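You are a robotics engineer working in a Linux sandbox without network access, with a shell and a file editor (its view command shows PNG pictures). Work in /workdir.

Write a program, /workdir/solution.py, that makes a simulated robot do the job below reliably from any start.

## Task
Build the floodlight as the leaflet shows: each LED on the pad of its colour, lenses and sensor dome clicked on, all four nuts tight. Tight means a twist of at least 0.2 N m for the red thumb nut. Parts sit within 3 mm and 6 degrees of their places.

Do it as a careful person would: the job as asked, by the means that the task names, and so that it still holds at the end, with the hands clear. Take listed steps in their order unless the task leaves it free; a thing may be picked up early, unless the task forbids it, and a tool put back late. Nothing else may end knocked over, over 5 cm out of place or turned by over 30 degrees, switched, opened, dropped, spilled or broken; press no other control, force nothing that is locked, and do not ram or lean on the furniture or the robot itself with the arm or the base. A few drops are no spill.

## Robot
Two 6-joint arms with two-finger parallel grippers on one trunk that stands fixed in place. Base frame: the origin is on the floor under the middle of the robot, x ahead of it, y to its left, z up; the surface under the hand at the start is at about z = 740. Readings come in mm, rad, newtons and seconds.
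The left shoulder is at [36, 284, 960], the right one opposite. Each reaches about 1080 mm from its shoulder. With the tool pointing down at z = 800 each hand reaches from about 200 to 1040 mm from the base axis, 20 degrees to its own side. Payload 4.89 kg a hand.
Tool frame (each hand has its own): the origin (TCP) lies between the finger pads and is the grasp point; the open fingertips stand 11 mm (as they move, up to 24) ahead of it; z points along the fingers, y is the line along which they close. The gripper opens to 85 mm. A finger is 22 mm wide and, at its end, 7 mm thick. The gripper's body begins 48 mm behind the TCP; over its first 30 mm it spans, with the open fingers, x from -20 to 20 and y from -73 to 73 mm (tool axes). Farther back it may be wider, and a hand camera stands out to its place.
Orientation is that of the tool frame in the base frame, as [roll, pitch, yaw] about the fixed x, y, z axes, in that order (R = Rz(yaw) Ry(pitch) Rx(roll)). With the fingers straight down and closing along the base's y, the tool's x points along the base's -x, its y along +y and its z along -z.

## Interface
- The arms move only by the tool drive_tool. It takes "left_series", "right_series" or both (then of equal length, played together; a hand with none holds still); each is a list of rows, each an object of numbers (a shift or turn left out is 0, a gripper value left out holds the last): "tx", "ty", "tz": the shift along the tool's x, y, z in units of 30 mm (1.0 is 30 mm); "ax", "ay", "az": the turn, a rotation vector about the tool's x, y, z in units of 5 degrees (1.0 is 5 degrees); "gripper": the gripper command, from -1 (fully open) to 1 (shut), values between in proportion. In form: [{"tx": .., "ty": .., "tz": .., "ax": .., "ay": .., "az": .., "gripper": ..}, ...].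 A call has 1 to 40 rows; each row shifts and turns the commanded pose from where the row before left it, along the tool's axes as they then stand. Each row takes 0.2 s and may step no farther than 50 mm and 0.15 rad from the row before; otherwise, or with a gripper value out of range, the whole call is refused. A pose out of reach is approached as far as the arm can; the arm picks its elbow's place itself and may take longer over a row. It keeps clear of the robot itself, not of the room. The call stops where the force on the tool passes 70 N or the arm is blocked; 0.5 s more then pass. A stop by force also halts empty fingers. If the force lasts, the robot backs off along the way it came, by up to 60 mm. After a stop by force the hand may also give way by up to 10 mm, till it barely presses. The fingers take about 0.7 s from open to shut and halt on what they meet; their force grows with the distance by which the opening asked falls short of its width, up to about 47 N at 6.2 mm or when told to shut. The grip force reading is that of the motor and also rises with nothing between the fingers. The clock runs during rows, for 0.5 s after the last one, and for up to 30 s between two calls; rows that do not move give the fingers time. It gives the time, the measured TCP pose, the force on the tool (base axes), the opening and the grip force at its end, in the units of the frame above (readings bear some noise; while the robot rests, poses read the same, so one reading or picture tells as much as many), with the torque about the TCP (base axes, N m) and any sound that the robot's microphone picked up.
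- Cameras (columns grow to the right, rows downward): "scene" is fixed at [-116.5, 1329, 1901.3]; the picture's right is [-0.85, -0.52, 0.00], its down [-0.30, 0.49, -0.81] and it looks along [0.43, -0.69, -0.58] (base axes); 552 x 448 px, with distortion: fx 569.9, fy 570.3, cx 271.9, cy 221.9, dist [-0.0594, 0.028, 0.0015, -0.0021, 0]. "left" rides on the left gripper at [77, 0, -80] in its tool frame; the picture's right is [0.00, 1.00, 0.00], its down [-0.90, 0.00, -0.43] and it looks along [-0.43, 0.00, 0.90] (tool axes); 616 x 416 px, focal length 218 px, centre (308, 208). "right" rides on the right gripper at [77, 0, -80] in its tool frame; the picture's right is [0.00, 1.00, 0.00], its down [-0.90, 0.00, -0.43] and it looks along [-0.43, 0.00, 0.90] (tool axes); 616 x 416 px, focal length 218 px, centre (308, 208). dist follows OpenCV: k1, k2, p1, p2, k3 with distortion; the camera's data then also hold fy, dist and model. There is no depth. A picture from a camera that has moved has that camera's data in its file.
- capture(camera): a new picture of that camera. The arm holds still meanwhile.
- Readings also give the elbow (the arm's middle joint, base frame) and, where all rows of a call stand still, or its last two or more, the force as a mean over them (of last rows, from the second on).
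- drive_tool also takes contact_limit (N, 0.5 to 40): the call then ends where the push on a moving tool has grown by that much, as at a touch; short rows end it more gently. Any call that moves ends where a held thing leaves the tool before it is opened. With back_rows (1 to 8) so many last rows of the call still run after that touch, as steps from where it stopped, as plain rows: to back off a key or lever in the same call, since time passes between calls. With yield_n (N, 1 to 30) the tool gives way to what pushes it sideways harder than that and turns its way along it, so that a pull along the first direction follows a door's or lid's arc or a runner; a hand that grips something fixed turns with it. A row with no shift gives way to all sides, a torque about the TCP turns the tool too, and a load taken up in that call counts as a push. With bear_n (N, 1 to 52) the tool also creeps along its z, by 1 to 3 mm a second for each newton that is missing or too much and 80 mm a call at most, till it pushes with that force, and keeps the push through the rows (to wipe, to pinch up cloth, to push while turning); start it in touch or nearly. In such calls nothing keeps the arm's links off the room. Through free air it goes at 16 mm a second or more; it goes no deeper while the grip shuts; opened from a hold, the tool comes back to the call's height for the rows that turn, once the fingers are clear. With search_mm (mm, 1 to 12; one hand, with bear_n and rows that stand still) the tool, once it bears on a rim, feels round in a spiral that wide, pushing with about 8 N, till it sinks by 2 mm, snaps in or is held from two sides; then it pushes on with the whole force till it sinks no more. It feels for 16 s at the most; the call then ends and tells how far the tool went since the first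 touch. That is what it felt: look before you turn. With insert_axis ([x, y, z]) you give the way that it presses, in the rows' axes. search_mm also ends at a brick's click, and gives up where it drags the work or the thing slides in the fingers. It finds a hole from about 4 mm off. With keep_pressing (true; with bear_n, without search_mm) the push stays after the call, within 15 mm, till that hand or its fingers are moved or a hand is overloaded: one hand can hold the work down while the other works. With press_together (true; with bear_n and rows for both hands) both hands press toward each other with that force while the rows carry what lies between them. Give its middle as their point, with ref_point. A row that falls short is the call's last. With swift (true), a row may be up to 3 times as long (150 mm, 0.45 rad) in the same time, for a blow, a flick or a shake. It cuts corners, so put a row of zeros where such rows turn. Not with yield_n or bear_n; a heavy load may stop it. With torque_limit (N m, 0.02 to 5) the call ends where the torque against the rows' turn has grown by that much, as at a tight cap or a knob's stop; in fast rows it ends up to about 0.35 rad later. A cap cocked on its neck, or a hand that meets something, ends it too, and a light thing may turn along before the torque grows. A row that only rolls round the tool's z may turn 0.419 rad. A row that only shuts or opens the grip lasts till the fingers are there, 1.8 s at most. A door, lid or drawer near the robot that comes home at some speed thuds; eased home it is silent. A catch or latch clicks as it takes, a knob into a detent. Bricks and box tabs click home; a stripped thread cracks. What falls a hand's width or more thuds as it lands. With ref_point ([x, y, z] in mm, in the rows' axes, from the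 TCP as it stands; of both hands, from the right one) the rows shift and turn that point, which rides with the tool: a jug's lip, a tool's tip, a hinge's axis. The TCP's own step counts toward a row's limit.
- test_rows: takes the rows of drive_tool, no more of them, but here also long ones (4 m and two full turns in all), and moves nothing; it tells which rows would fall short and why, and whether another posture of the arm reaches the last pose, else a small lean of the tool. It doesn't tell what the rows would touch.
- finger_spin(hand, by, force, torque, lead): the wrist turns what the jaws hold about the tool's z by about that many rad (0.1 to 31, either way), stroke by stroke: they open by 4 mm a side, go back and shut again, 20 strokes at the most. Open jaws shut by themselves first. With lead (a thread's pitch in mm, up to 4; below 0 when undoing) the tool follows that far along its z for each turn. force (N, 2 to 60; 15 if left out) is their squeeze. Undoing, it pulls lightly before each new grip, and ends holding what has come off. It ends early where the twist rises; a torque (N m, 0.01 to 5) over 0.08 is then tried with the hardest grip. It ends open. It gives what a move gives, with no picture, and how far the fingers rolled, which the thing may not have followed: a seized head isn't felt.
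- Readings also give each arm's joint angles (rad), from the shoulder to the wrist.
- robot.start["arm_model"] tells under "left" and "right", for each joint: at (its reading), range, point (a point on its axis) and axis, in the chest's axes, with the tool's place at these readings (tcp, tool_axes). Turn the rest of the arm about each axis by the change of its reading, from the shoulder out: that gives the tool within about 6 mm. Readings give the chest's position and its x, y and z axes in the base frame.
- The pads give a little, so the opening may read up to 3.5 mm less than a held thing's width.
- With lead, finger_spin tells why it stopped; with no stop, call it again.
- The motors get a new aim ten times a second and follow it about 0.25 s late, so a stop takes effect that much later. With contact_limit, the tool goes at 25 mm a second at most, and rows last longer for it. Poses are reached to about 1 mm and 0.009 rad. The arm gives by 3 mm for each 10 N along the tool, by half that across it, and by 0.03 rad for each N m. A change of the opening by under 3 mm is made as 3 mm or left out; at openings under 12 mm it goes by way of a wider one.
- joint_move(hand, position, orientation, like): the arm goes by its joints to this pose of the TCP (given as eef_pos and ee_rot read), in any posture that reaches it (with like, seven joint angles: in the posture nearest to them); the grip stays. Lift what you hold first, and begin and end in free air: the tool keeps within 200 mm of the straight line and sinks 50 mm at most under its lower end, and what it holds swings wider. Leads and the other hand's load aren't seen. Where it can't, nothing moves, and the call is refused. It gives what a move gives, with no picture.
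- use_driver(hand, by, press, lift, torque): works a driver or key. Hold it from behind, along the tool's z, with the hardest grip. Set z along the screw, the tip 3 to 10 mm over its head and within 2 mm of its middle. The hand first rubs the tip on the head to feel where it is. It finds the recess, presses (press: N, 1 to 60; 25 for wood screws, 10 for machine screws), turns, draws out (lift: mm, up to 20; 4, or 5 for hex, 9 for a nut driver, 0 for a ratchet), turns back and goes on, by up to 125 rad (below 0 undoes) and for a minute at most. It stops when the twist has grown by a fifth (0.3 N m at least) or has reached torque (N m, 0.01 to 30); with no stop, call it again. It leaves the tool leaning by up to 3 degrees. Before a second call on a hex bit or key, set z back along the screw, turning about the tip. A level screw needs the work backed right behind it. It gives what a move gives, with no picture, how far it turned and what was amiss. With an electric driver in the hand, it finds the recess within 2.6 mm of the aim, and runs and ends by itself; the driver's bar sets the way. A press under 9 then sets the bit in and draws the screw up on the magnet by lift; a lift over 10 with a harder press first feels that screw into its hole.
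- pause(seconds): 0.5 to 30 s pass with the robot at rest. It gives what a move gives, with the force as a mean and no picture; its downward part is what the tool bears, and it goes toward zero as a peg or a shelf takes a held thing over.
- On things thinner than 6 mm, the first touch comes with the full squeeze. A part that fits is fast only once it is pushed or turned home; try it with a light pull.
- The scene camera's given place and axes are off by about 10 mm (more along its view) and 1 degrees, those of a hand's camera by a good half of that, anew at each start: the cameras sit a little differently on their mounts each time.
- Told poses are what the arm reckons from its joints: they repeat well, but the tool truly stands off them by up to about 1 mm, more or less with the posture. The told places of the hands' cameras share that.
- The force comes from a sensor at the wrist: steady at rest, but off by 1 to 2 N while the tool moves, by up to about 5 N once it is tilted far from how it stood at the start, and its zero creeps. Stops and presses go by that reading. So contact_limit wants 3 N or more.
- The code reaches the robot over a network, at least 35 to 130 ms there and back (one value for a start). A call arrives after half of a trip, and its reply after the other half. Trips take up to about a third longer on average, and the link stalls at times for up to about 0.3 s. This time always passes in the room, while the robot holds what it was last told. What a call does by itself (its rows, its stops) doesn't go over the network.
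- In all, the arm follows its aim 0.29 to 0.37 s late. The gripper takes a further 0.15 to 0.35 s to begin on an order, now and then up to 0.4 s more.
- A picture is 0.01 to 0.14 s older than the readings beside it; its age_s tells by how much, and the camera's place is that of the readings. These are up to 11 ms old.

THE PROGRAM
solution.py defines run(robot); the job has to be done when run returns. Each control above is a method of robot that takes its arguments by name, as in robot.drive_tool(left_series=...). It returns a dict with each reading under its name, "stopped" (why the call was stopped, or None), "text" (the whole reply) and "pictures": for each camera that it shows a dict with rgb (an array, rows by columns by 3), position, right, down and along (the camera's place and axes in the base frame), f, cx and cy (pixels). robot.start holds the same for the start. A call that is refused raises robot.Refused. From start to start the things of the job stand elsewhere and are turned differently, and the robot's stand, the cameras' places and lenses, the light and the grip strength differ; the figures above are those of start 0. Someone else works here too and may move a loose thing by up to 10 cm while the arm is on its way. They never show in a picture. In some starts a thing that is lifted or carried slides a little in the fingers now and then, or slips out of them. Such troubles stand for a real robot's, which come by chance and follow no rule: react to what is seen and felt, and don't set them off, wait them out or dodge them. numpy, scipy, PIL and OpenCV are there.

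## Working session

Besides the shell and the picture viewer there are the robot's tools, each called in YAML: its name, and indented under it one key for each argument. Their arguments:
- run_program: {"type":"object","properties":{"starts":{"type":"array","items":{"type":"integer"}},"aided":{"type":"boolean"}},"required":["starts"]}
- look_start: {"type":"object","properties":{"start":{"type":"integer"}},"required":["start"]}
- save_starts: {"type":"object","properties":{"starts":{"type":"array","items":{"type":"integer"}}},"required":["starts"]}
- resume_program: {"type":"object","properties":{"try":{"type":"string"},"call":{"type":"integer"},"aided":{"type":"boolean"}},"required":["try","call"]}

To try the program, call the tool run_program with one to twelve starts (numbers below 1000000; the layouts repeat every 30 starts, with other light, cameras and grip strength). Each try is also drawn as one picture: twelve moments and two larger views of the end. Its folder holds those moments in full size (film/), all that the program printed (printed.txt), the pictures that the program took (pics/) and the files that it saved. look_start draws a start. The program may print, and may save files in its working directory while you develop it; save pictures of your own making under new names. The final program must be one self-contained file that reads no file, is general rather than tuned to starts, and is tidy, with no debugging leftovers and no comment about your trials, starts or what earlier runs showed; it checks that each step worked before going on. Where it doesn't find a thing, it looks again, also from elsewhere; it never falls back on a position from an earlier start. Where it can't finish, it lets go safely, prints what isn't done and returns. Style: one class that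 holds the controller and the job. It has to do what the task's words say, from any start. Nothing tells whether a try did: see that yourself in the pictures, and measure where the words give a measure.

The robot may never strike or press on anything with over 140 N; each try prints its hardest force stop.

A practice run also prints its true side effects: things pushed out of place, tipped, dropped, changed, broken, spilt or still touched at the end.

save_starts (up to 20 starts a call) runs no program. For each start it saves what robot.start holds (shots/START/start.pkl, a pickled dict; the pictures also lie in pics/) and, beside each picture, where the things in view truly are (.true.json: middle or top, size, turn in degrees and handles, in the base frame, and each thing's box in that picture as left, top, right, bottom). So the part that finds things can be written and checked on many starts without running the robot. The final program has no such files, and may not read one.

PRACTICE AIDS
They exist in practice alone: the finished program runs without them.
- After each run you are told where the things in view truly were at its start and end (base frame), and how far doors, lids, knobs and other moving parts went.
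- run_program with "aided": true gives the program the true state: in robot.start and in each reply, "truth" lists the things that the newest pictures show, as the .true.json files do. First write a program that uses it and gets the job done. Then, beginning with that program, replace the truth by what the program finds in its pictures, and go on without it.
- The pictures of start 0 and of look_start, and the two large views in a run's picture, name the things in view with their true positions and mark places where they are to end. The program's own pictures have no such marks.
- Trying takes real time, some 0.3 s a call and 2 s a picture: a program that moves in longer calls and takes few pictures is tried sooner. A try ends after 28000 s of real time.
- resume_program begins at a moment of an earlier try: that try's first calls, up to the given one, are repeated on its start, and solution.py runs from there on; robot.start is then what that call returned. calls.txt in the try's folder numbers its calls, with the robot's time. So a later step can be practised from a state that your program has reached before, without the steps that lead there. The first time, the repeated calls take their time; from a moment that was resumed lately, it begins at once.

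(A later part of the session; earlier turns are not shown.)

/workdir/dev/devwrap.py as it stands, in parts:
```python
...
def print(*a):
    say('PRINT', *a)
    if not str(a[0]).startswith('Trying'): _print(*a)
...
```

run_program:
  starts: [220,221,222,223,224,225,226,227,228,229]

```text
start 220: the program ran to its end; ended at 1807 s after 661 calls; force stops 0; side effects: none; picture: runs/033_start220/film.png
truly, at the start (base frame, mm): warm flood led middle [539.0, 200.0, 746.0], turned 4.0 degrees; flood reflector middle [338.0, 37.0, 756.0], turned 39.0 degrees; cool flood led middle [644.0, 483.0, 746.0], turned -157.0 degrees; flood reflector middle [427.0, 128.0, 756.0], turned 161.0 degrees; warm flood led middle [588.0, -162.0, 746.0], turned 32.0 degrees; flood reflector middle [406.0, 367.0, 756.0], turned -179.0 degrees; cool flood led middle [453.0, -155.0, 746.0], turned -51.0 degrees; flood reflector middle [735.0, 429.0, 756.0], turned 16.0 degrees; floodlight shell middle [745.0, 245.0, 763.0], turned -90.0 degrees; floodlight front middle [745.0, -215.0, 748.0], turned -90.0 degrees; flood lens middle [477.0, 23.0, 745.0], turned -171.0 degrees; red thumb nut middle [589.0, 324.0, 747.0], turned -17.0 degrees; flood lens middle [577.0, -274.0, 745.0], turned 105.0 degrees; red thumb nut middle [781.0, 85.0, 747.0], turned -145.0 degrees; flood lens middle [523.0, -387.0, 745.0], turned 50.0 degrees; red thumb nut middle [618.0, -345.0, 747.0], turned 3.0 degrees
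truly, at the end (base frame, mm): warm flood led middle [614.0, 51.0, 776.0], turned 0.0 degrees; flood reflector middle [686.0, 51.0, 791.0], turned 76.0 degrees; cool flood led middle [614.0, -21.0, 776.0], turned -180.0 degrees; flood reflector middle [686.0, -21.0, 791.0], turned 116.0 degrees; warm flood led middle [686.0, -21.0, 776.0], turned 0.0 degrees; flood reflector middle [614.0, 52.0, 791.0], turned 167.0 degrees; cool flood led middle [686.0, 51.0, 776.0], turned 0.0 degrees; flood reflector middle [614.0, -20.0, 791.0], turned 1.0 degrees; floodlight shell middle [650.0, 15.0, 793.0], turned -90.0 degrees; floodlight front middle [650.0, 15.0, 824.0], turned -90.0 degrees; flood lens middle [686.0, -21.0, 810.0], turned -141.0 degrees; red thumb nut middle [582.0, -53.0, 827.0], turned -38.0 degrees; flood lens middle [686.0, 51.0, 810.0], turned 104.0 degrees; red thumb nut middle [718.0, 83.0, 827.0], turned 176.0 degrees; flood lens middle [614.0, 52.0, 810.0], turned 66.0 degrees; red thumb nut middle [582.0, 83.0, 827.0], turned -8.0 degrees
The floodlight is built.

start 221: the program ran to its end; ended at 1930 s after 755 calls; force stops 0; side effects: none; picture: runs/033_start221/film.png
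truly, at the start (base frame, mm): warm flood led middle [660.0, -143.0, 746.0], turned -24.0 degrees; flood reflector middle [569.0, 166.0, 756.0], turned -66.0 degrees; cool flood led middle [680.0, 270.0, 746.0], turned 25.0 degrees; flood reflector middle [504.0, 263.0, 756.0], turned 63.0 degrees; warm flood led middle [575.0, 61.0, 746.0], turned -59.0 degrees; flood reflector middle [736.0, 498.0, 756.0], turned 58.0 degrees; cool flood led middle [693.0, -400.0, 746.0], turned 63.0 degrees; flood reflector middle [803.0, 401.0, 756.0], turned -175.0 degrees; floodlight shell middle [824.0, 262.0, 763.0], turned -81.0 degrees; floodlight front middle [837.0, -241.0, 748.0], turned -95.0 degrees; flood lens middle [585.0, -37.0, 745.0], turned 180.0 degrees; red thumb nut middle [661.0, 412.0, 747.0], turned 20.0 degrees; flood lens middle [847.0, -408.0, 745.0], turned 174.0 degrees; red thumb nut middle [576.0, 339.0, 747.0], turned -84.0 degrees; flood lens middle [477.0, 102.0, 745.0], turned -3.0 degrees; red thumb nut middle [602.0, -133.0, 747.0], turned -159.0 degrees
truly, at the end (base frame, mm): flood reflector middle [787.0, -21.0, 791.0], turned -103.0 degrees; flood reflector middle [787.0, 51.0, 791.0], turned 64.0 degrees; warm flood led middle [715.0, 51.0, 776.0], turned -90.0 degrees; flood reflector middle [715.0, 51.0, 791.0], turned 44.0 degrees; cool flood led middle [714.0, -21.0, 776.0], turned 90.0 degrees; flood reflector middle [715.0, -20.0, 791.0], turned 149.0 degrees; floodlight shell middle [751.0, 15.0, 793.0], turned -90.0 degrees; floodlight front middle [750.0, 15.0, 824.0], turned -90.0 degrees; flood lens middle [787.0, -21.0, 810.0], turned -149.0 degrees; red thumb nut middle [682.0, -53.0, 827.0], turned -12.0 degrees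; flood lens middle [715.0, 51.0, 810.0], turned -178.0 degrees; red thumb nut middle [818.0, 83.0, 827.0], turned -108.0 degrees; flood lens middle [787.0, 51.0, 810.0], turned 20.0 degrees; red thumb nut middle [818.0, -53.0, 827.0], turned 171.0 degrees; flood lens middle [715.0, -20.0, 810.0], turned -35.0 degrees; red thumb nut middle [682.0, 83.0, 827.0], turned 64.0 degrees
Trying again: the warm part is not where it was.
The floodlight is built.

start 222: the program ran to its end; ended at 2130 s after 841 calls; force stops 0; side effects: none; picture: runs/033_start222/film.png
truly, at the start (base frame, mm): warm flood led middle [337.0, 227.0, 746.0], turned 46.0 degrees; flood reflector middle [593.0, 305.0, 756.0], turned -112.0 degrees; cool flood led middle [564.0, 191.0, 746.0], turned 7.0 degrees; flood reflector middle [593.0, 401.0, 756.0], turned -43.0 degrees; warm flood led middle [494.0, -78.0, 746.0], turned 33.0 degrees; flood reflector middle [740.0, 394.0, 756.0], turned 146.0 degrees; cool flood led middle [399.0, -389.0, 746.0], turned 96.0 degrees; flood reflector middle [506.0, 41.0, 756.0], turned -14.0 degrees; floodlight shell middle [737.0, 230.0, 763.0], turned -89.0 degrees; floodlight front middle [739.0, -245.0, 748.0], turned -88.0 degrees; flood lens middle [365.0, -142.0, 745.0], turned -130.0 degrees; red thumb nut middle [373.0, 140.0, 747.0], turned 137.0 degrees; flood lens middle [569.0, -265.0, 745.0], turned -111.0 degrees; red thumb nut middle [419.0, 299.0, 747.0], turned -68.0 degrees; flood lens middle [675.0, -481.0, 745.0], turned -108.0 degrees; red thumb nut middle [550.0, -339.0, 747.0], turned -149.0 degrees
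truly, at the end (base frame, mm): warm flood led middle [614.0, 50.0, 776.0], turned 90.0 degrees; flood reflector middle [686.0, 50.0, 791.0], turned -105.0 degrees; cool flood led middle [686.0, 50.0, 776.0], turned 0.0 degrees; flood reflector middle [615.0, 50.0, 791.0], turned -58.0 degrees; flood reflector middle [613.0, -22.0, 791.0], turned 139.0 degrees; cool flood led middle [614.0, -21.0, 776.0], turned 90.0 degrees; flood reflector middle [686.0, -22.0, 791.0], turned 16.0 degrees; floodlight shell middle [650.0, 15.0, 793.0], turned -90.0 degrees; floodlight front middle [650.0, 15.0, 824.0], turned -90.0 degrees; flood lens middle [613.0, -22.0, 810.0], turned -153.0 degrees; red thumb nut middle [718.0, -53.0, 827.0], turned 144.0 degrees; flood lens middle [686.0, 50.0, 810.0], turned -111.0 degrees; red thumb nut middle [582.0, -53.0, 827.0], turned -100.0 degrees; flood lens middle [615.0, 50.0, 810.0], turned -41.0 degrees; red thumb nut middle [718.0, 83.0, 827.0], turned -158.0 degrees; flood lens middle [686.0, -22.0, 810.0], turned -8.0 degrees
Trying again: the cool part is not where it was.
Trying again: the front part has slipped out of the fingers.
Trying again: the front part did not sit right.
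The floodlight is built.

start 223: the program ran to its end; ended at 2381 s after 913 calls; force stops 0; side effects: none; picture: runs/033_start223/film.png
truly, at the start (base frame, mm): warm flood led middle [370.0, 13.0, 746.0], turned -66.0 degrees; flood reflector middle [601.0, 251.0, 756.0], turned 33.0 degrees; cool flood led middle [456.0, -92.0, 746.0], turned -141.0 degrees; flood reflector middle [794.0, 405.0, 756.0], turned 135.0 degrees; warm flood led middle [492.0, 1.0, 746.0], turned 169.0 degrees; flood reflector middle [452.0, 322.0, 756.0], turned -5.0 degrees; cool flood led middle [602.0, -154.0, 746.0], turned 33.0 degrees; flood reflector middle [502.0, 137.0, 756.0], turned -5.0 degrees; floodlight shell middle [745.0, 245.0, 763.0], turned -90.0 degrees; floodlight front middle [739.0, -257.0, 748.0], turned -91.0 degrees; flood lens middle [514.0, -177.0, 745.0], turned -95.0 degrees; red thumb nut middle [656.0, 406.0, 747.0], turned -149.0 degrees; flood lens middle [641.0, -410.0, 745.0], turned -80.0 degrees; red thumb nut middle [715.0, 363.0, 747.0], turned -172.0 degrees; flood lens middle [569.0, -250.0, 745.0], turned -91.0 degrees; red thumb nut middle [711.0, -424.0, 747.0], turned -35.0 degrees
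truly, at the end (base frame, mm): flood reflector middle [686.0, -22.0, 791.0], turned 33.0 degrees; cool flood led middle [614.0, -22.0, 776.0], turned -90.0 degrees; flood reflector middle [614.0, 50.0, 791.0], turned 131.0 degrees; flood reflector middle [614.0, -22.0, 791.0], turned -12.0 degrees; flood reflector middle [687.0, 51.0, 791.0], turned 69.0 degrees; floodlight shell middle [650.0, 15.0, 793.0], turned -90.0 degrees; floodlight front middle [650.0, 15.0, 824.0], turned -90.0 degrees; flood lens middle [686.0, -22.0, 810.0], turned -110.0 degrees; red thumb nut middle [582.0, -53.0, 827.0], turned 178.0 degrees; flood lens middle [614.0, 50.0, 810.0], turned -65.0 degrees; red thumb nut middle [718.0, -53.0, 827.0], turned 165.0 degrees; flood lens middle [687.0, 51.0, 810.0], turned -110.0 degrees; red thumb nut middle [582.0, 83.0, 827.0], turned -34.0 degrees; flood lens middle [614.0, -22.0, 810.0], turned -176.0 degrees; red thumb nut middle [718.0, 83.0, 827.0], turned -1.0 degrees; sensor dome middle [650.0, 15.0, 832.0], turned -54.0 degrees
Trying again: the reflector part has slipped out of the fingers.
Trying again: the fingers did not close on the reflector part.
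Trying again: the lens part has slipped out of the fingers.
The floodlight is built.

start 224: the program ran to its end; ended at 2365 s after 943 calls; force stops 0; side effects: none; picture: runs/033_start224/film.png
truly, at the start (base frame, mm): warm flood led middle [454.0, -93.0, 746.0], turned 1.0 degrees; flood reflector middle [665.0, 269.0, 756.0], turned 3.0 degrees; cool flood led middle [888.0, 43.0, 746.0], turned 55.0 degrees; flood reflector middle [863.0, 428.0, 756.0], turned -40.0 degrees; warm flood led middle [571.0, 135.0, 746.0], turned -55.0 degrees; flood reflector middle [499.0, 320.0, 756.0], turned -157.0 degrees; cool flood led middle [560.0, 43.0, 746.0], turned -72.0 degrees; flood reflector middle [664.0, 153.0, 756.0], turned 105.0 degrees; floodlight shell middle [838.0, 273.0, 763.0], turned -89.0 degrees; floodlight front middle [837.0, -234.0, 748.0], turned -94.0 degrees; flood lens middle [600.0, -66.0, 745.0], turned -91.0 degrees; red thumb nut middle [716.0, 341.0, 747.0], turned 102.0 degrees; flood lens middle [446.0, -166.0, 745.0], turned -65.0 degrees; red thumb nut middle [959.0, 335.0, 747.0], turned -124.0 degrees; flood lens middle [885.0, -63.0, 745.0], turned -104.0 degrees; red thumb nut middle [643.0, -214.0, 747.0], turned -103.0 degrees
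truly, at the end (base frame, mm): warm flood led middle [714.0, 52.0, 776.0], turned 0.0 degrees; flood reflector middle [787.0, 51.0, 791.0], turned 3.0 degrees; cool flood led middle [714.0, -21.0, 776.0], turned 90.0 degrees; flood reflector middle [713.0, 52.0, 791.0], turned -47.0 degrees; flood reflector middle [714.0, -21.0, 791.0], turned -165.0 degrees; flood reflector middle [785.0, -20.0, 791.0], turned 128.0 degrees; floodlight shell middle [749.0, 15.0, 793.0], turned -90.0 degrees; floodlight front middle [750.0, 15.0, 824.0], turned -90.0 degrees; flood lens middle [785.0, -20.0, 810.0], turned -114.0 degrees; red thumb nut middle [818.0, 83.0, 827.0], turned 80.0 degrees; flood lens middle [714.0, -21.0, 810.0], turned -20.0 degrees; red thumb nut middle [682.0, 84.0, 827.0], turned -147.0 degrees; flood lens middle [787.0, 51.0, 810.0], turned -122.0 degrees; red thumb nut middle [817.0, -53.0, 827.0], turned -123.0 degrees; flood lens middle [713.0, 52.0, 810.0], turned -132.0 degrees; red thumb nut middle [681.0, -52.0, 827.0], turned 137.0 degrees
Trying again: the front part has slipped out of the fingers.
Trying again: the front part does not go into its seat.
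Trying again: the front part has slipped out of the fingers.
Trying again: the front part does not go into its seat.
Trying again: the nut part has slipped out of the fingers.
The floodlight is built.

start 225: the program ran to its end; ended at 2033 s after 749 calls; force stops 0; side effects: none; picture: runs/033_start225/film.png
truly, at the start (base frame, mm): warm flood led middle [431.0, 104.0, 746.0], turned 11.0 degrees; flood reflector middle [615.0, 205.0, 756.0], turned 176.0 degrees; cool flood led middle [545.0, 213.0, 746.0], turned -96.0 degrees; flood reflector middle [767.0, 367.0, 756.0], turned -67.0 degrees; warm flood led middle [509.0, 5.0, 746.0], turned 94.0 degrees; flood reflector middle [589.0, 354.0, 756.0], turned -18.0 degrees; cool flood led middle [486.0, -86.0, 746.0], turned 111.0 degrees; flood reflector middle [344.0, 116.0, 756.0], turned 132.0 degrees; floodlight shell middle [741.0, 223.0, 763.0], turned -90.0 degrees; floodlight front middle [661.0, -198.0, 748.0], turned 16.0 degrees; flood lens middle [508.0, -237.0, 745.0], turned 89.0 degrees; red thumb nut middle [597.0, 143.0, 747.0], turned -29.0 degrees; flood lens middle [389.0, -193.0, 745.0], turned -112.0 degrees; red thumb nut middle [579.0, 273.0, 747.0], turned 145.0 degrees; flood lens middle [504.0, 86.0, 745.0], turned -20.0 degrees; red thumb nut middle [651.0, -468.0, 747.0], turned 5.0 degrees
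truly, at the end (base frame, mm): warm flood led middle [614.0, 50.0, 776.0], turned 0.0 degrees; flood reflector middle [685.0, -21.0, 791.0], turned -172.0 degrees; cool flood led middle [614.0, -22.0, 776.0], turned -90.0 degrees; flood reflector middle [614.0, 50.0, 791.0], turned -74.0 degrees; flood reflector middle [614.0, -22.0, 791.0], turned -25.0 degrees; flood reflector middle [686.0, 51.0, 791.0], turned 163.0 degrees; floodlight shell middle [649.0, 14.0, 793.0], turned -90.0 degrees; floodlight front middle [650.0, 14.0, 824.0], turned 0.0 degrees; flood lens middle [686.0, 51.0, 810.0], turned 82.0 degrees; red thumb nut middle [717.0, 83.0, 827.0], turned 26.0 degrees; flood lens middle [614.0, -22.0, 810.0], turned -126.0 degrees; red thumb nut middle [718.0, -53.0, 827.0], turned 123.0 degrees; flood lens middle [685.0, -21.0, 810.0], turned -55.0 degrees; red thumb nut middle [581.0, 82.0, 827.0], turned 40.0 degrees; flood lens middle [614.0, 50.0, 810.0], turned 43.0 degrees; red thumb nut middle [582.0, -54.0, 827.0], turned 144.0 degrees
Trying again: the warm part has slipped out of the fingers.
The floodlight is built.

start 226: the program ran to its end; ended at 2393 s after 909 calls; force stops 0; side effects: none; picture: runs/033_start226/film.png
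truly, at the start (base frame, mm): warm flood led middle [826.0, -39.0, 746.0], turned 112.0 degrees; flood reflector middle [838.0, 390.0, 756.0], turned -111.0 degrees; cool flood led middle [513.0, -60.0, 746.0], turned 14.0 degrees; flood reflector middle [550.0, 366.0, 756.0], turned 159.0 degrees; warm flood led middle [598.0, -333.0, 746.0], turned 127.0 degrees; flood reflector middle [367.0, 127.0, 756.0], turned 149.0 degrees; cool flood led middle [646.0, 98.0, 746.0], turned -111.0 degrees; flood reflector middle [529.0, 129.0, 756.0], turned -32.0 degrees; floodlight shell middle [787.0, 165.0, 763.0], turned -87.0 degrees; floodlight front middle [770.0, -254.0, 748.0], turned -93.0 degrees; flood lens middle [927.0, -321.0, 745.0], turned 159.0 degrees; red thumb nut middle [673.0, 376.0, 747.0], turned 145.0 degrees; flood lens middle [402.0, -235.0, 745.0], turned -63.0 degrees; red thumb nut middle [614.0, 207.0, 747.0], turned 39.0 degrees; flood lens middle [714.0, -505.0, 745.0], turned -8.0 degrees; red thumb nut middle [626.0, -514.0, 747.0], turned 162.0 degrees
truly, at the end (base frame, mm): warm flood led middle [736.0, -71.0, 776.0], turned 90.0 degrees; flood reflector middle [663.0, 1.0, 791.0], turned -118.0 degrees; cool flood led middle [736.0, 2.0, 776.0], turned 0.0 degrees; flood reflector middle [664.0, -71.0, 791.0], turned 153.0 degrees; warm flood led middle [664.0, 1.0, 776.0], turned 90.0 degrees; flood reflector middle [736.0, 2.0, 791.0], turned 104.0 degrees; cool flood led middle [664.0, -71.0, 776.0], turned -180.0 degrees; flood reflector middle [735.0, -71.0, 791.0], turned -69.0 degrees; floodlight shell middle [699.0, -35.0, 793.0], turned -90.0 degrees; floodlight front middle [700.0, -35.0, 824.0], turned -90.0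 degrees; flood lens middle [664.0, -71.0, 810.0], turned 130.0 degrees; red thumb nut middle [632.0, -103.0, 827.0], turned 100.0 degrees; flood lens middle [736.0, 2.0, 810.0], turned -71.0 degrees; red thumb nut middle [768.0, -103.0, 827.0], turned 32.0 degrees; flood lens middle [663.0, 1.0, 810.0], turned 59.0 degrees; red thumb nut middle [768.0, 33.0, 827.0], turned -129.0 degrees
Trying again: the cool part has slipped out of the fingers.
Trying again: the reflector part is not where it was.
Trying again: the front part does not go into its seat.
Trying again: the nut part has slipped out of the fingers.
The floodlight is built.

start 227: the program ran to its end; ended at 2182 s after 839 calls; force stops 0; side effects: none; picture: runs/033_start227/film.png
truly, at the start (base frame, mm): warm flood led middle [757.0, -248.0, 746.0], turned 67.0 degrees; flood reflector middle [724.0, 110.0, 756.0], turned 147.0 degrees; cool flood led middle [587.0, -101.0, 746.0], turned -83.0 degrees; flood reflector middle [489.0, 179.0, 756.0], turned -87.0 degrees; warm flood led middle [933.0, 96.0, 746.0], turned 145.0 degrees; flood reflector middle [733.0, 401.0, 756.0], turned 178.0 degrees; cool flood led middle [494.0, -284.0, 746.0], turned 81.0 degrees; flood reflector middle [578.0, 103.0, 756.0], turned -65.0 degrees; floodlight shell middle [902.0, 317.0, 763.0], turned -21.0 degrees; floodlight front middle [889.0, -286.0, 748.0], turned -87.0 degrees; flood lens middle [680.0, -166.0, 745.0], turned 96.0 degrees; red thumb nut middle [941.0, -6.0, 747.0], turned 136.0 degrees; flood lens middle [900.0, -513.0, 745.0], turned 28.0 degrees; red thumb nut middle [671.0, 195.0, 747.0], turned 43.0 degrees; flood lens middle [613.0, -426.0, 745.0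], turned 8.0 degrees; red thumb nut middle [770.0, -429.0, 747.0], turned 116.0 degrees
truly, at the end (base frame, mm): flood reflector middle [835.0, -71.0, 791.0], turned 110.0 degrees; flood reflector middle [764.0, -70.0, 791.0], turned -72.0 degrees; warm flood led middle [764.0, 1.0, 776.0], turned -180.0 degrees; flood reflector middle [763.0, 0.0, 791.0], turned -21.0 degrees; cool flood led middle [764.0, -71.0, 776.0], turned 90.0 degrees; flood reflector middle [836.0, 2.0, 791.0], turned -103.0 degrees; floodlight shell middle [800.0, -35.0, 793.0], turned -90.0 degrees; floodlight front middle [800.0, -34.0, 824.0], turned -90.0 degrees; flood lens middle [835.0, -71.0, 810.0], turned 89.0 degrees; red thumb nut middle [732.0, -103.0, 827.0], turned -161.0 degrees; flood lens middle [763.0, 0.0, 810.0], turned 80.0 degrees; red thumb nut middle [867.0, 33.0, 827.0], turned 34.0 degrees; flood lens middle [764.0, -70.0, 810.0], turned 23.0 degrees; red thumb nut middle [731.0, 33.0, 827.0], turned 115.0 degrees; flood lens middle [836.0, 2.0, 810.0], turned -61.0 degrees; red thumb nut middle [868.0, -103.0, 827.0], turned 47.0 degrees
Trying again: the reflector part has slipped out of the fingers.
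The floodlight is built.

start 228: the program ran to its end; ended at 1894 s after 728 calls; force stops 0; side effects: none; picture: runs/033_start228/film.png
truly, at the start (base frame, mm): warm flood led middle [562.0, 10.0, 746.0], turned -64.0 degrees; flood reflector middle [610.0, 184.0, 756.0], turned 5.0 degrees; cool flood led middle [719.0, 246.0, 746.0], turned 57.0 degrees; flood reflector middle [733.0, 331.0, 756.0], turned -127.0 degrees; warm flood led middle [695.0, -221.0, 746.0], turned 32.0 degrees; flood reflector middle [712.0, 144.0, 756.0], turned -77.0 degrees; cool flood led middle [631.0, -169.0, 746.0], turned -79.0 degrees; flood reflector middle [913.0, 345.0, 756.0], turned -54.0 degrees; floodlight shell middle [895.0, 195.0, 763.0], turned -90.0 degrees; floodlight front middle [883.0, -251.0, 748.0], turned -89.0 degrees; flood lens middle [570.0, -357.0, 745.0], turned -151.0 degrees; red thumb nut middle [779.0, 258.0, 747.0], turned 7.0 degrees; flood lens middle [717.0, -494.0, 745.0], turned 99.0 degrees; red thumb nut middle [658.0, 59.0, 747.0], turned -176.0 degrees; flood lens middle [668.0, -385.0, 745.0], turned 156.0 degrees; red thumb nut middle [583.0, -249.0, 747.0], turned 130.0 degrees
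truly, at the end (base frame, mm): warm flood led middle [836.0, -71.0, 776.0], turned -90.0 degrees; flood reflector middle [837.0, 2.0, 791.0], turned 12.0 degrees; cool flood led middle [764.0, -71.0, 776.0], turned 90.0 degrees; flood reflector middle [763.0, -71.0, 791.0], turned -134.0 degrees; warm flood led middle [764.0, 1.0, 776.0], turned 0.0 degrees; flood reflector middle [835.0, -71.0, 791.0], turned -108.0 degrees; cool flood led middle [836.0, 1.0, 776.0], turned -90.0 degrees; flood reflector middle [764.0, 2.0, 791.0], turned -61.0 degrees; floodlight shell middle [800.0, -35.0, 793.0], turned -90.0 degrees; floodlight front middle [800.0, -35.0, 824.0], turned -90.0 degrees; flood lens middle [837.0, 2.0, 810.0], turned -144.0 degrees; red thumb nut middle [868.0, 33.0, 827.0], turned -9.0 degrees; flood lens middle [764.0, 2.0, 810.0], turned 136.0 degrees; red thumb nut middle [868.0, -103.0, 827.0], turned 146.0 degrees; flood lens middle [835.0, -71.0, 810.0], turned 163.0 degrees; red thumb nut middle [732.0, -103.0, 827.0], turned 105.0 degrees
The floodlight is built.

start 229: the program ran to its end; ended at 2291 s after 917 calls; force stops 1, the hardest at 120 N; side effects: none; picture: runs/033_start229/film.png
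truly, at the start (base frame, mm): warm flood led middle [491.0, -3.0, 746.0], turned 17.0 degrees; flood reflector middle [379.0, 203.0, 756.0], turned -117.0 degrees; cool flood led middle [533.0, 229.0, 746.0], turned 49.0 degrees; flood reflector middle [525.0, 370.0, 756.0], turned -94.0 degrees; warm flood led middle [327.0, -217.0, 746.0], turned 40.0 degrees; flood reflector middle [604.0, 254.0, 756.0], turned -102.0 degrees; cool flood led middle [512.0, -82.0, 746.0], turned 156.0 degrees; flood reflector middle [405.0, 82.0, 756.0], turned -24.0 degrees; floodlight shell middle [745.0, 245.0, 763.0], turned -90.0 degrees; floodlight front middle [730.0, -197.0, 748.0], turned -100.0 degrees; flood lens middle [364.0, -51.0, 745.0], turned 169.0 degrees; red thumb nut middle [765.0, 425.0, 747.0], turned 118.0 degrees; flood lens middle [555.0, -311.0, 745.0], turned 149.0 degrees; red thumb nut middle [517.0, 76.0, 747.0], turned -15.0 degrees; flood lens middle [535.0, -198.0, 745.0], turned 9.0 degrees; red thumb nut middle [470.0, -408.0, 747.0], turned -23.0 degrees
truly, at the end (base frame, mm): warm flood led middle [690.0, -19.0, 776.0], turned 3.0 degrees; flood reflector middle [619.0, -23.0, 791.0], turned -99.0 degrees; cool flood led middle [619.0, -23.0, 776.0], turned 93.0 degrees; flood reflector middle [614.0, 49.0, 791.0], turned -98.0 degrees; warm flood led middle [614.0, 49.0, 776.0], turned 93.0 degrees; flood reflector middle [687.0, 53.0, 791.0], turned 167.0 degrees; cool flood led middle [686.0, 53.0, 776.0], turned -177.0 degrees; flood reflector middle [689.0, -19.0, 791.0], turned 9.0 degrees; floodlight shell middle [652.0, 16.0, 793.0], turned -87.0 degrees; floodlight front middle [652.0, 15.0, 824.0], turned -87.0 degrees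; flood lens middle [687.0, 53.0, 810.0], turned -143.0 degrees; red thumb nut middle [588.0, -57.0, 827.0], turned 95.0 degrees; flood lens middle [619.0, -23.0, 810.0], turned 151.0 degrees; red thumb nut middle [724.0, -49.0, 827.0], turned 4.0 degrees; flood lens middle [689.0, -19.0, 810.0], turned 5.0 degrees; red thumb nut middle [580.0, 79.0, 827.0], turned -27.0 degrees
Trying again: the warm part has slipped out of the fingers.
Trying again: the reflector part is not where it was.
Trying again: the reflector part has slipped out of the fingers.
Trying again: the reflector part did not sit right.
The floodlight is built.
```

```bash
cd /workdir/dev; python pics.py 033_start229 24 128 | sed 's/  */ /g; s/\[ /[/' | awk '{printf "%s | ", $0; if (NR%3==0) print ""}'
```

```text
24 082_right [684.3 -21.9 900.4] 0.00 0.01 | 25 086_right [490.5 -4.4 797.8] 0.29 0.00 | 26 091_right [489.1 -5.1 768.4] 0.30 0.00 | 
27 093_right [683.9 -21.6 829. ] 0.00 0.01 | 28 107_right [684.6 -22.1 899.9] -0.00 0.00 | 29 117_left [687.9 52.5 899.4] 0.01 0.01 | 
30 122_left [513. -82.1 797.3] -0.42 0.01 | 31 128_left [513. -81.8 767.9] -0.42 0.01 | 32 130_left [685.9 52.6 829. ] 0.00 0.00 | 
33 143_left [686.8 52.4 899.5] 0.00 0.00 | 34 152_left [614.7 -19.8 900.2] 0.00 0.00 | 35 157_left [534.6 227.8 797.6] -0.72 0.01 | 
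36 161_left [534.2 228.8 767.9] -0.71 0.00 | 37 163_left [614.3 -20.3 828.8] -0.01 0.00 | 38 171_left [615.1 -19.7 899.4] -0.01 0.01 | 
39 183_right [614.1 50.9 901.9] -0.01 0.01 | 40 187_right [326.7 -218.8 796.8] 0.69 0.01 | 41 195_right [326.2 -219.8 768.4] 0.70 0.00 | 
42 201_right [414.6 -110.3 881.5] -2.07 0.00 | 43 204_right [346.3 -118.7 879.7] -0.87 0.00 | 44 206_right [328.3 -185.8 879.5] 0.33 0.00 | 
45 208_right [384.4 -226.1 879.8] 1.53 0.01 | 46 210_right [441.9 -188.6 879.4] 2.73 0.00 | 47 214_right [370.7 -157.6 879.6] -2.14 0.00 | 
48 216_right [328.8 -160.4 879.3] -0.95 0.00 | 49 218_right [328.9 -225.6 879.5] 0.25 0.00 | 50 220_right [331.1 -269.9 879.7] 1.46 0.00 | 
51 222_right [392.6 -238.2 879.6] 2.65 0.01 | 52 226_right [611.8 -22.4 899.7] 0.00 0.00 | 53 235_right [685. -22.8 899.8] 0.00 0.00 | 
54 245_right [684.2 49.2 900. ] 0.00 0.00 | 55 254_right [612.1 49.6 899.9] -0.01 0.00 | 56 258_right [336.8 -208.8 798.2] -0.93 0.01 | 
57 263_right [336.8 -207.9 768.7] -0.93 0.01 | 58 265_right [612.3 49.8 829.1] -0.00 0.00 | 59 273_right [612.3 49.7 899.9] -0.00 0.00 | 
60 284_left [687.1 -20. 899.8] 0.00 0.00 | 61 288_left [604.6 254.8 809.8] 0.00 0.00 | 62 293_left [649.3 290. 898.6] -2.46 0.00 | 
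63 295_left [586.3 310.6 898.8] -1.26 0.00 | 64 297_left [545.3 258.1 897.6] -0.06 0.00 | 65 299_left [577.6 200.9 899.1] 1.14 0.00 | 
66 301_left [643.7 210.8 898.2] 2.34 0.00 | 67 304_left [625.4 361. 898.7] -2.33 0.00 | 68 306_left [560.1 373.9 898.3] -1.14 0.00 | 
69 308_left [524.3 318. 898.6] 0.06 0.00 | 70 310_left [564.1 264.7 898.3] 1.27 0.00 | 71 312_left [627.5 281.9 898.5] 2.46 0.00 | 
72 316_left [613.7 -19.7 899.1] -0.00 0.01 | 73 328_left [686.4 -19.7 899.5] 0.00 0.00 | 74 337_left [686.6 51.4 899.7] 0.00 0.00 | 
75 345_left [614.4 52.7 899.8] 0.00 0.00 | 76 355_left [687. -19.5 899.7] 0.01 0.00 | 77 359_left [405.8 82.3 809.2] -0.52 0.00 | 
78 363_left [405.7 83. 782.9] -0.52 0.00 | 79 365_left [685.5 -19.3 834.6] 0.00 0.00 | 80 372_left [686.2 -20.5 911.4] 0.00 0.00 | 
81 382_left [686.1 52.5 899.2] 0.00 0.00 | 82 386_left [584.5 321. 809.3] 0.00 0.00 | 83 389_left [584.4 321. 783.4] 0.00 0.00 | 
84 391_left [685.9 51.4 835.1] 0.00 0.00 | 85 399_left [686.6 52.7 910.7] 0.00 0.00 | 86 402_left [740.2 70.3 898.4] -2.75 0.01 | 
87 404_left [684.8 107.9 899.5] -1.55 0.00 | 88 406_left [629.9 70.4 897.8] -0.35 0.00 | 89 408_left [644.9 5.3 898.4] 0.85 0.00 | 
90 410_left [710.9 -3.9 898.3] 2.05 0.01 | 91 420_right [687. 55.9 821.2] 1.58 0.00 | 92 435_left [453.1 86.7 899.2] -2.91 0.01 | 
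93 437_left [405.8 133.2 898.5] -1.72 0.00 | 94 439_left [344.4 105.6 898.7] -0.52 0.00 | 95 441_left [349.3 39.1 898.6] 0.69 0.00 | 
96 443_left [412.2 18.8 898. ] 1.88 0.00 | 97 445_left [525.9 371.5 1009.2] 0.00 0.00 | 98 447_left [525.8 151.8 1009.6] 0.00 0.00 | 
99 449_left [646. 31. 1009.5] 0.00 0.00 | 100 452_left [766.1 152.2 1009.6] 0.00 0.00 | 101 454_left [846.6 291.3 1009.5] 0.00 0.15 | 
102 456_left [766. 372.2 1010.2] -0.00 0.00 | 103 460_right [524.3 -370. 1010.2] -0.00 0.00 | 104 462_right [523.5 -151.1 1010.1] -0.00 0.01 | 
105 464_right [644. -30.6 1009.2] -0.00 0.00 | 106 466_right [764.5 -151.1 1009.8] -0.00 0.01 | 107 468_right [844. -290.5 1010.1] 0.00 0.14 | 
108 470_right [764.1 -370.3 1009.4] 0.00 0.01 | 109 473_right [611.4 -21.4 898.7] 0.00 0.01 | 110 483_right [683.7 52.4 899.2] 0.02 0.00 | 
111 491_right [612.2 51.2 899.8] 0.00 0.00 | 112 501_right [684.6 -21.2 900. ] 0.00 0.00 | 113 512_right [682.6 51. 900. ] 0.01 0.00 | 
114 516_right [394.1 73.8 809.5] 0.79 0.00 | 115 520_right [393.4 72.6 782.9] 0.79 0.01 | 116 522_right [684.5 51.3 835.6] 0.00 0.01 | 
117 533_right [684.7 50.6 912.6] 0.00 0.00 | 118 544_left [614.5 -20.2 900.8] 0.01 0.00 | 119 548_left [379.9 203.7 809.5] -0.26 0.00 | 
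120 552_left [378.9 203.3 782.4] -0.27 0.00 | 121 554_left [614.8 -19. 834. ] 0.01 0.01 | 122 561_left [614.6 -18.9 911.7] 0.01 0.01 | 
123 571_left [614.3 52.8 899.8] 0.01 0.01 | 124 575_left [525.3 371.4 808.6] 0.13 0.01 | 125 578_left [525.4 371.2 782.9] 0.13 0.01 | 
126 580_left [613.8 54.1 835.5] 0.02 0.00 | 127 587_left [614.1 53. 911.4] 0.02 0.00 | 
```

```bash
cd /workdir/dev && python pics.py 033_start229 128 200 2>/dev/null | sed 's/  */ /g; s/\[ /[/' | awk '{printf "%s | ", $0; if (NR%3==0) print ""}'; grep -v "drive_tool$\|capture$" ../runs/033_start229/calls.txt | head -12; python pics.py 033_start229 show 84 85 88 91
```

```text
128 599_right [684.6 -20.2 898.6] 0.02 0.00 | 129 603_right [533.6 -199.9 792.6] 0.13 0.00 | 130 610_right [532.5 -199.2 765. ] 0.13 0.00 | 
131 612_right [683.4 -20.9 841.7] 0.01 0.00 | 132 626_right [684.8 -20.9 899.3] 0.01 0.00 | 133 640_left [687.2 53.3 899.2] 0.01 0.01 | 
134 644_left [365.1 -51.8 791.8] -0.78 0.01 | 135 648_left [364.8 -51.3 765.4] -0.79 0.01 | 136 650_left [687.5 53.9 842.3] 0.00 0.00 | 
137 663_left [686.5 53.4 898.8] 0.00 0.01 | 138 673_right [611.3 -22. 898.8] 0.00 0.01 | 139 677_right [552.7 -312.3 792. ] 0.00 0.01 | 
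140 680_right [552.9 -312.1 765.5] 0.00 0.01 | 141 682_right [612.8 -21.6 841.7] 0.01 0.01 | 142 696_right [612.8 -21.9 899.4] 0.00 0.01 | 
143 704_right [611.9 50.8 899.3] 0.01 0.00 | 144 709_right [920. -315.2 792.1] 0.00 0.00 | 145 712_right [920.3 -315.1 765.4] 0.00 0.00 | 
146 714_right [612. 51.3 842. ] 0.01 0.01 | 147 729_right [612.1 51. 899.3] 0.01 0.00 | 148 738_left [651.8 17.5 898.8] 0.01 0.00 | 
149 742_left [745.3 328.2 829.1] 0.01 0.00 | 150 749_left [745.3 327.5 791.9] 0.00 0.00 | 151 752_left [648.5 99.6 915.5] 0.01 0.01 | 
152 765_left [650.2 18.4 924. ] 0.02 0.01 | 153 784_right [649.2 15.5 900.1] 0.07 0.01 | 154 788_right [728.1 -198.5 799.6] 0.14 0.00 | 
155 793_right [727.3 -198.5 769.3] 0.13 0.01 | 156 795_right [650. 13.6 893.4] 0.36 0.00 | 157 803_right [650.5 14.1 899.5] 0.06 0.01 | 
158 811_left [726.7 -45.7 896.1] 0.06 0.01 | 159 815_left [518. 76.7 795.5] -0.39 0.01 | 160 820_left [518.2 76.8 766.6] -0.39 0.01 | 
161 822_left [725.4 -47.6 866.9] 0.05 0.01 | 162 833_left [724.8 -46.5 899.5] 0.06 0.00 | 163 841_right [713.4 87.4 899.1] 0.06 0.00 | 
164 845_right [466.8 -260.6 794.9] 0.01 0.00 | 165 850_right [466.4 -260.7 767.3] -0.00 0.00 | 166 852_right [714.7 85.5 869.6] 0.06 0.01 | 
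167 863_right [714.8 85.7 900.6] 0.06 0.00 | 168 875_left [590.9 -55.2 899.8] 0.07 0.00 | 169 879_left [766. 428.5 794.7] 0.26 0.01 | 
170 886_left [765.5 426.8 766.9] 0.26 0.00 | 171 888_left [590.4 -56.2 867.4] 0.06 0.00 | 172 902_left [589.9 -55. 900.7] 0.05 0.00 | 
173 916_right [579. 80.2 900.6] 0.05 0.00 | 174 920_right [468.5 -409.1 795.8] -0.26 0.00 | 175 925_right [468. -408.4 767.6] -0.26 0.00 | 
176 927_right [578. 78.6 869.1] 0.05 0.00 | 177 940_right [579.4 78.4 900.1] 0.05 0.00 | 178 950_left [653.7 15.7 899.1] 0.06 0.00 | 
179 954_left [779.7 35.3 808.2] -3.01 0.00 | 180 961_left [780.3 34.9 768. ] -3.01 0.00 | 181 963_left [651.2 16.1 870.3] 0.06 0.00 | 
182 980_left [652.5 17. 903.6] 0.06 0.00 | 765 1470.9 s finger_spin
766 1533.5 s finger_spin
767 1567.5 s finger_spin
793 1677.5 s finger_spin
794 1741.4 s finger_spin
795 1777.3 s finger_spin
831 1900.2 s finger_spin
832 1963.2 s finger_spin
833 1988.3 s finger_spin
867 2108.9 s finger_spin
868 2171.9 s finger_spin
869 2206.7 s finger_spin
```

View /workdir/dev/m.png

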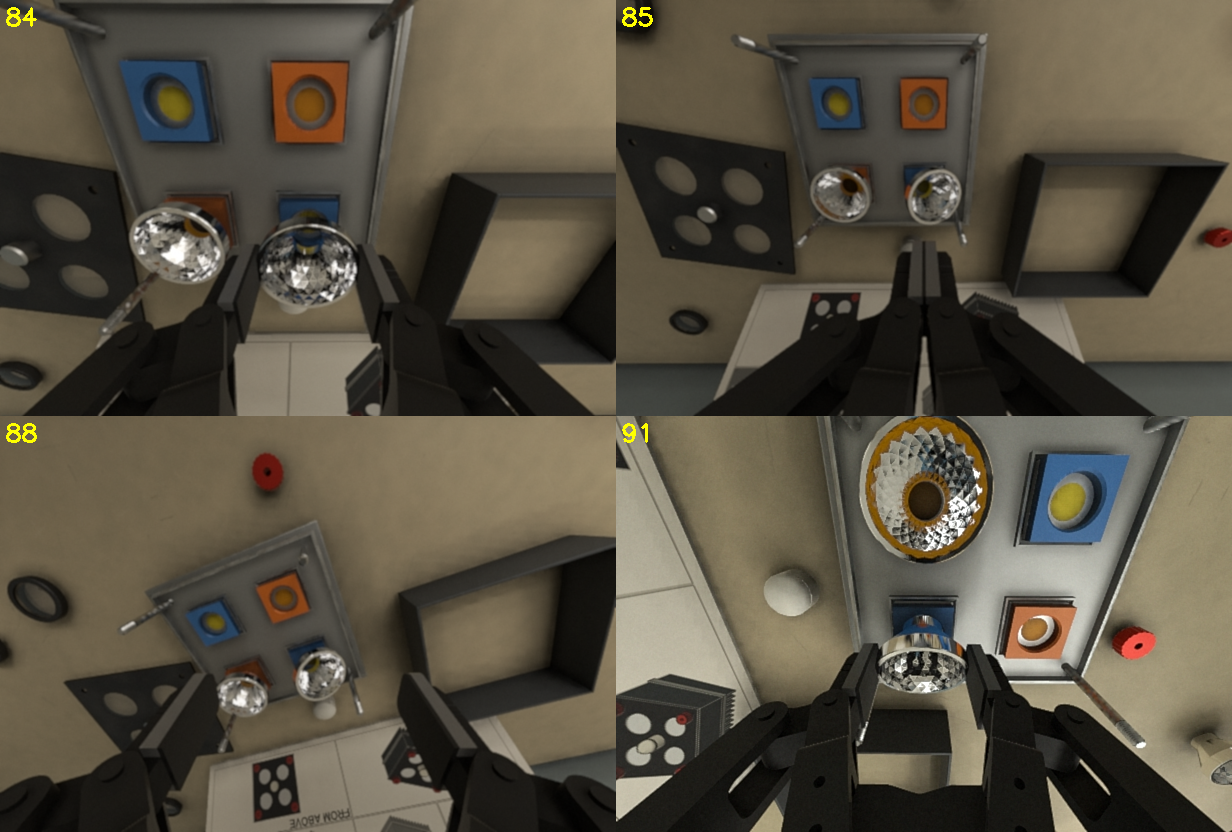

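```bash
cd /workdir/dev && python - <<'E'
L=[l.split() for l in open('/workdir/runs/033_start229/calls.txt')]
caps=[i for i,l in enumerate(L) if l[3]=='capture']
for a,b in ((84,92),(151,153)):
    print(' '.join(f"{L[i][0]}:{float(L[i][1])-float(L[i-1][1]):.1f}{'c' if L[i][3]=='capture' else ''}" for i in range(caps[a],caps[b]+1)))
E
python pics.py 033_start229 show 150 151 152 153
```

```text
346:0.1c 347:1.1 348:2.6 349:1.0 350:2.5 351:1.6 352:1.7 353:0.0c 354:2.4 355:5.9 356:0.0c 357:3.5 358:0.0c 359:3.5 360:0.1c 361:3.4 362:0.1c 363:3.4 364:0.1c 365:13.2 366:1.6 367:4.7 368:1.4 369:1.1 370:1.0 371:2.3 372:1.8 373:0.1c 374:1.4 375:1.9 376:2.1 377:3.8 378:1.9 379:1.0 380:1.1 381:1.0 382:2.5 383:1.3 384:2.8 385:4.1 386:6.0 387:0.1c
694:0.1c 695:1.9 696:1.1 697:1.0 698:8.8 699:1.4 700:0.9 701:17.0 702:0.9 703:1.6 704:2.5 705:1.2 706:2.1 707:0.0c 708:2.6 709:4.0 710:1.1 711:1.1 712:1.0 713:1.0 714:1.8 715:2.9 716:4.0 717:1.1 718:1.0 719:1.0 720:1.9 721:2.5 722:4.5 723:1.4 724:4.3 725:0.0c
```

View /workdir/dev/m.png

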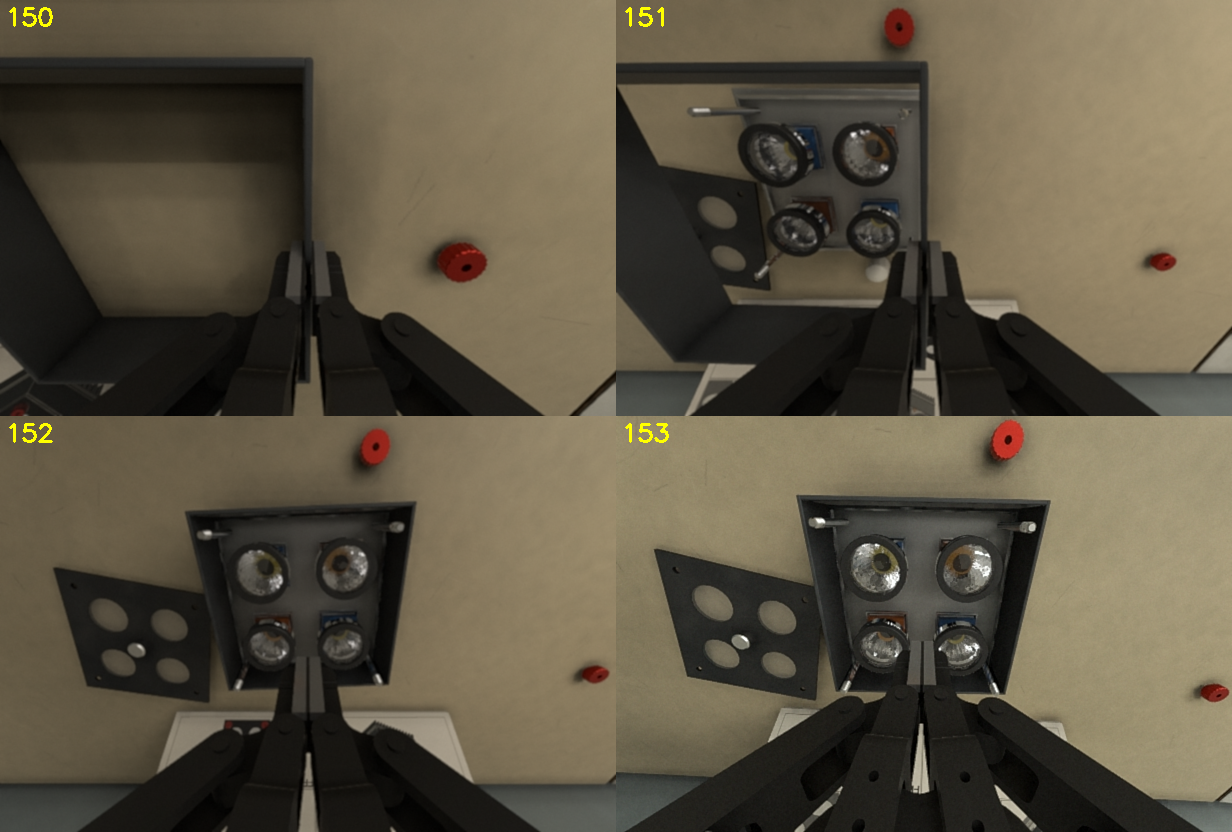

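```bash
cd /workdir && cp solution.py dev/final_033.py && cat > solution.py <<'E'
def run(robot):
    s = robot.start
    print(s.get("stopped"), [s.get(k) for k in ("time_s", "left_eef_pos", "left_force", "left_grip_width", "right_eef_pos", "right_force")])
    print(s["text"][:260])
E
```

```text
(no output)
```

resume_program:
  try: "033_start229"
  call: 700

```text
start 229: the program ran to its end; ended at 1274 s after 0 calls; force stops 1, the hardest at 120 N; side effects: fl shell is still touched; picture: runs/034_start229/film.png
truly, at the start (base frame, mm): warm flood led middle [491.0, -3.0, 746.0], turned 17.0 degrees; flood reflector middle [379.0, 203.0, 756.0], turned -117.0 degrees; cool flood led middle [533.0, 229.0, 746.0], turned 49.0 degrees; flood reflector middle [525.0, 370.0, 756.0], turned -94.0 degrees; warm flood led middle [327.0, -217.0, 746.0], turned 40.0 degrees; flood reflector middle [604.0, 254.0, 756.0], turned -102.0 degrees; cool flood led middle [512.0, -82.0, 746.0], turned 156.0 degrees; flood reflector middle [405.0, 82.0, 756.0], turned -24.0 degrees; floodlight shell middle [745.0, 245.0, 763.0], turned -90.0 degrees; floodlight front middle [730.0, -197.0, 748.0], turned -100.0 degrees; flood lens middle [364.0, -51.0, 745.0], turned 169.0 degrees; red thumb nut middle [765.0, 425.0, 747.0], turned 118.0 degrees; flood lens middle [555.0, -311.0, 745.0], turned 149.0 degrees; red thumb nut middle [517.0, 76.0, 747.0], turned -15.0 degrees; flood lens middle [535.0, -198.0, 745.0], turned 9.0 degrees; red thumb nut middle [470.0, -408.0, 747.0], turned -23.0 degrees
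truly, at the end (base frame, mm): warm flood led middle [687.0, -20.0, 776.0], turned 0.0 degrees; flood reflector middle [615.0, -21.0, 791.0], turned -101.0 degrees; cool flood led middle [615.0, -20.0, 776.0], turned 90.0 degrees; flood reflector middle [614.0, 52.0, 791.0], turned -100.0 degrees; warm flood led middle [614.0, 52.0, 776.0], turned 90.0 degrees; flood reflector middle [687.0, 52.0, 791.0], turned 164.0 degrees; cool flood led middle [687.0, 53.0, 776.0], turned -180.0 degrees; flood reflector middle [686.0, -19.0, 791.0], turned 6.0 degrees; floodlight shell middle [650.0, 16.0, 793.0], turned -89.0 degrees; floodlight front middle [730.0, -197.0, 748.0], turned -100.0 degrees; flood lens middle [687.0, 52.0, 810.0], turned -146.0 degrees; red thumb nut middle [765.0, 425.0, 747.0], turned 118.0 degrees; flood lens middle [615.0, -21.0, 810.0], turned 148.0 degrees; red thumb nut middle [517.0, 76.0, 747.0], turned -15.0 degrees; flood lens middle [686.0, -19.0, 810.0], turned 3.0 degrees; red thumb nut middle [470.0, -408.0, 747.0], turned -23.0 degrees
None [1274.1, [648.4, 98.6, 829.1], [6.0, 2.7, 1.1], 2.9, [429.5, -359.4, 1050.7], [-0.3, 0.0, -0.1]]
time_s: 1274.1
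left_eef_pos: [648.4, 98.6, 829.1]
left_ee_rot: [-3.138, 0.005, -3.129]
left_force: [6.0, 2.7, 1.1]
left_ft_torque: [-0.01, 0.33, -0.06]
left_grip_width: 2.9
left_grip_force: 32.7
left_joint angles: [0.298, 0.611, 0.0, 1.611, 2.229, 1.569, 0.311
```

resume_program:
  try: "033_start229"
  call: 348

```text
start 229: the program ran to its end; ended at 662 s after 0 calls; force stops 1, the hardest at 120 N; side effects: fl reflector2 is still touched; picture: runs/035_start229/film.png
truly, at the start (base frame, mm): warm flood led middle [491.0, -3.0, 746.0], turned 17.0 degrees; flood reflector middle [379.0, 203.0, 756.0], turned -117.0 degrees; cool flood led middle [533.0, 229.0, 746.0], turned 49.0 degrees; flood reflector middle [525.0, 370.0, 756.0], turned -94.0 degrees; warm flood led middle [327.0, -217.0, 746.0], turned 40.0 degrees; flood reflector middle [604.0, 254.0, 756.0], turned -102.0 degrees; cool flood led middle [512.0, -82.0, 746.0], turned 156.0 degrees; flood reflector middle [405.0, 82.0, 756.0], turned -24.0 degrees; floodlight shell middle [745.0, 245.0, 763.0], turned -90.0 degrees; floodlight front middle [730.0, -197.0, 748.0], turned -100.0 degrees; flood lens middle [364.0, -51.0, 745.0], turned 169.0 degrees; red thumb nut middle [765.0, 425.0, 747.0], turned 118.0 degrees; flood lens middle [555.0, -311.0, 745.0], turned 149.0 degrees; red thumb nut middle [517.0, 76.0, 747.0], turned -15.0 degrees; flood lens middle [535.0, -198.0, 745.0], turned 9.0 degrees; red thumb nut middle [470.0, -408.0, 747.0], turned -23.0 degrees
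truly, at the end (base frame, mm): warm flood led middle [686.0, -20.0, 776.0], turned 0.0 degrees; flood reflector middle [379.0, 203.0, 756.0], turned -117.0 degrees; cool flood led middle [614.0, -20.0, 776.0], turned 90.0 degrees; flood reflector middle [525.0, 370.0, 756.0], turned -94.0 degrees; warm flood led middle [615.0, 52.0, 776.0], turned 90.0 degrees; flood reflector middle [686.0, 56.0, 794.0], turned -107.0 degrees; cool flood led middle [686.0, 53.0, 776.0], turned -180.0 degrees; flood reflector middle [686.0, -20.0, 791.0], turned 7.0 degrees; floodlight shell middle [745.0, 245.0, 763.0], turned -90.0 degrees; floodlight front middle [730.0, -197.0, 748.0], turned -100.0 degrees; flood lens middle [364.0, -51.0, 745.0], turned 169.0 degrees; red thumb nut middle [765.0, 425.0, 747.0], turned 118.0 degrees; flood lens middle [555.0, -311.0, 745.0], turned 149.0 degrees; red thumb nut middle [517.0, 76.0, 747.0], turned -15.0 degrees; flood lens middle [535.0, -198.0, 745.0], turned 9.0 degrees; red thumb nut middle [470.0, -408.0, 747.0], turned -23.0 degrees
stopped in row 11 (left hand): the force on the tool passed its limit at 120 N (the readings are from after the stop); the commanded pose is now the measured one [662.4, [684.9, 49.1, 820.4], [-0.6, 0.2, 0.1], 43.1, [428.4, -359.8, 1051.2], [-0.4, -0.4, 0.1]]
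time_s: 662.4
left_eef_pos: [684.9, 49.1, 820.4]
left_ee_rot: [3.134, 0.002, -3.142]
left_force: [-0.6, 0.2, 0.1]
left_ft_torque: [-0.06, -0.06, 0.02]
left_grip_width: 43.1
left_grip_force: 0.1
left_joint angles: [0.353, 0.737, 0.0, 1.407, 2.142, 1.578, 0.353]
```

```bash
cd /workdir && cp dev/final_033.py solution.py; cd runs; grep -H "passed its limit" */trace.txt | grep -v "^[^:]*:\(!\|PRINT\)" | sed 's/stopped in row/row/; s/the force on the tool passed its limit//; s/\/trace.txt: */ /' | cut -c1-190 | head -30; ls */trace.txt | wc -l; ls 035_start229 035_start229/film
```

```text
020_start85 520 892s r drive_ 4 {'bear_n': 52} [766.1, -2.5, 838.3] F [0.0, 0.1, 0.4] w 48.4 row 4 (right hand):    
021_start91 158 318s l drive_ 17  [624.7, 70.7, 802.1] F [0.1, -0.2, 0.4] w 36.0 row 17 (left hand):    
025_start123 189 364s l drive_ 25  [763.5, 331.4, 802.0] F [-0.5, 0.2, -0.6] w 36.0 row 10 (left hand):    
025_start123 316 609s r drive_ 5  [660.1, -359.3, 793.6] F [-3.0, 0.1, 4.9] w 36.0 row 5 (right hand):    
025_start123 318 613s r drive_ 5  [660.0, -359.8, 793.6] F [-1.5, 1.8, 4.3] w 36.0 row 5 (right hand):    
025_start123 321 618s r drive_ 5  [660.0, -360.5, 793.9] F [-3.7, 1.4, 5.0] w 36.0 row 5 (right hand):    
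025_start123 323 621s r drive_ 5  [660.3, -361.3, 793.8] F [-1.5, -0.8, 1.2] w 36.0 row 5 (right hand):    
78
035_start229:
calls.txt
film
film.png
printed.txt
solution.py

035_start229/film:
00_0s.png
01_25s.png
02_54s.png
03_84s.png
04_113s.png
05_157s.png
06_201s.png
07_251s.png
08_309s.png
09_421s.png
10_538s.png
11_662s.png
```

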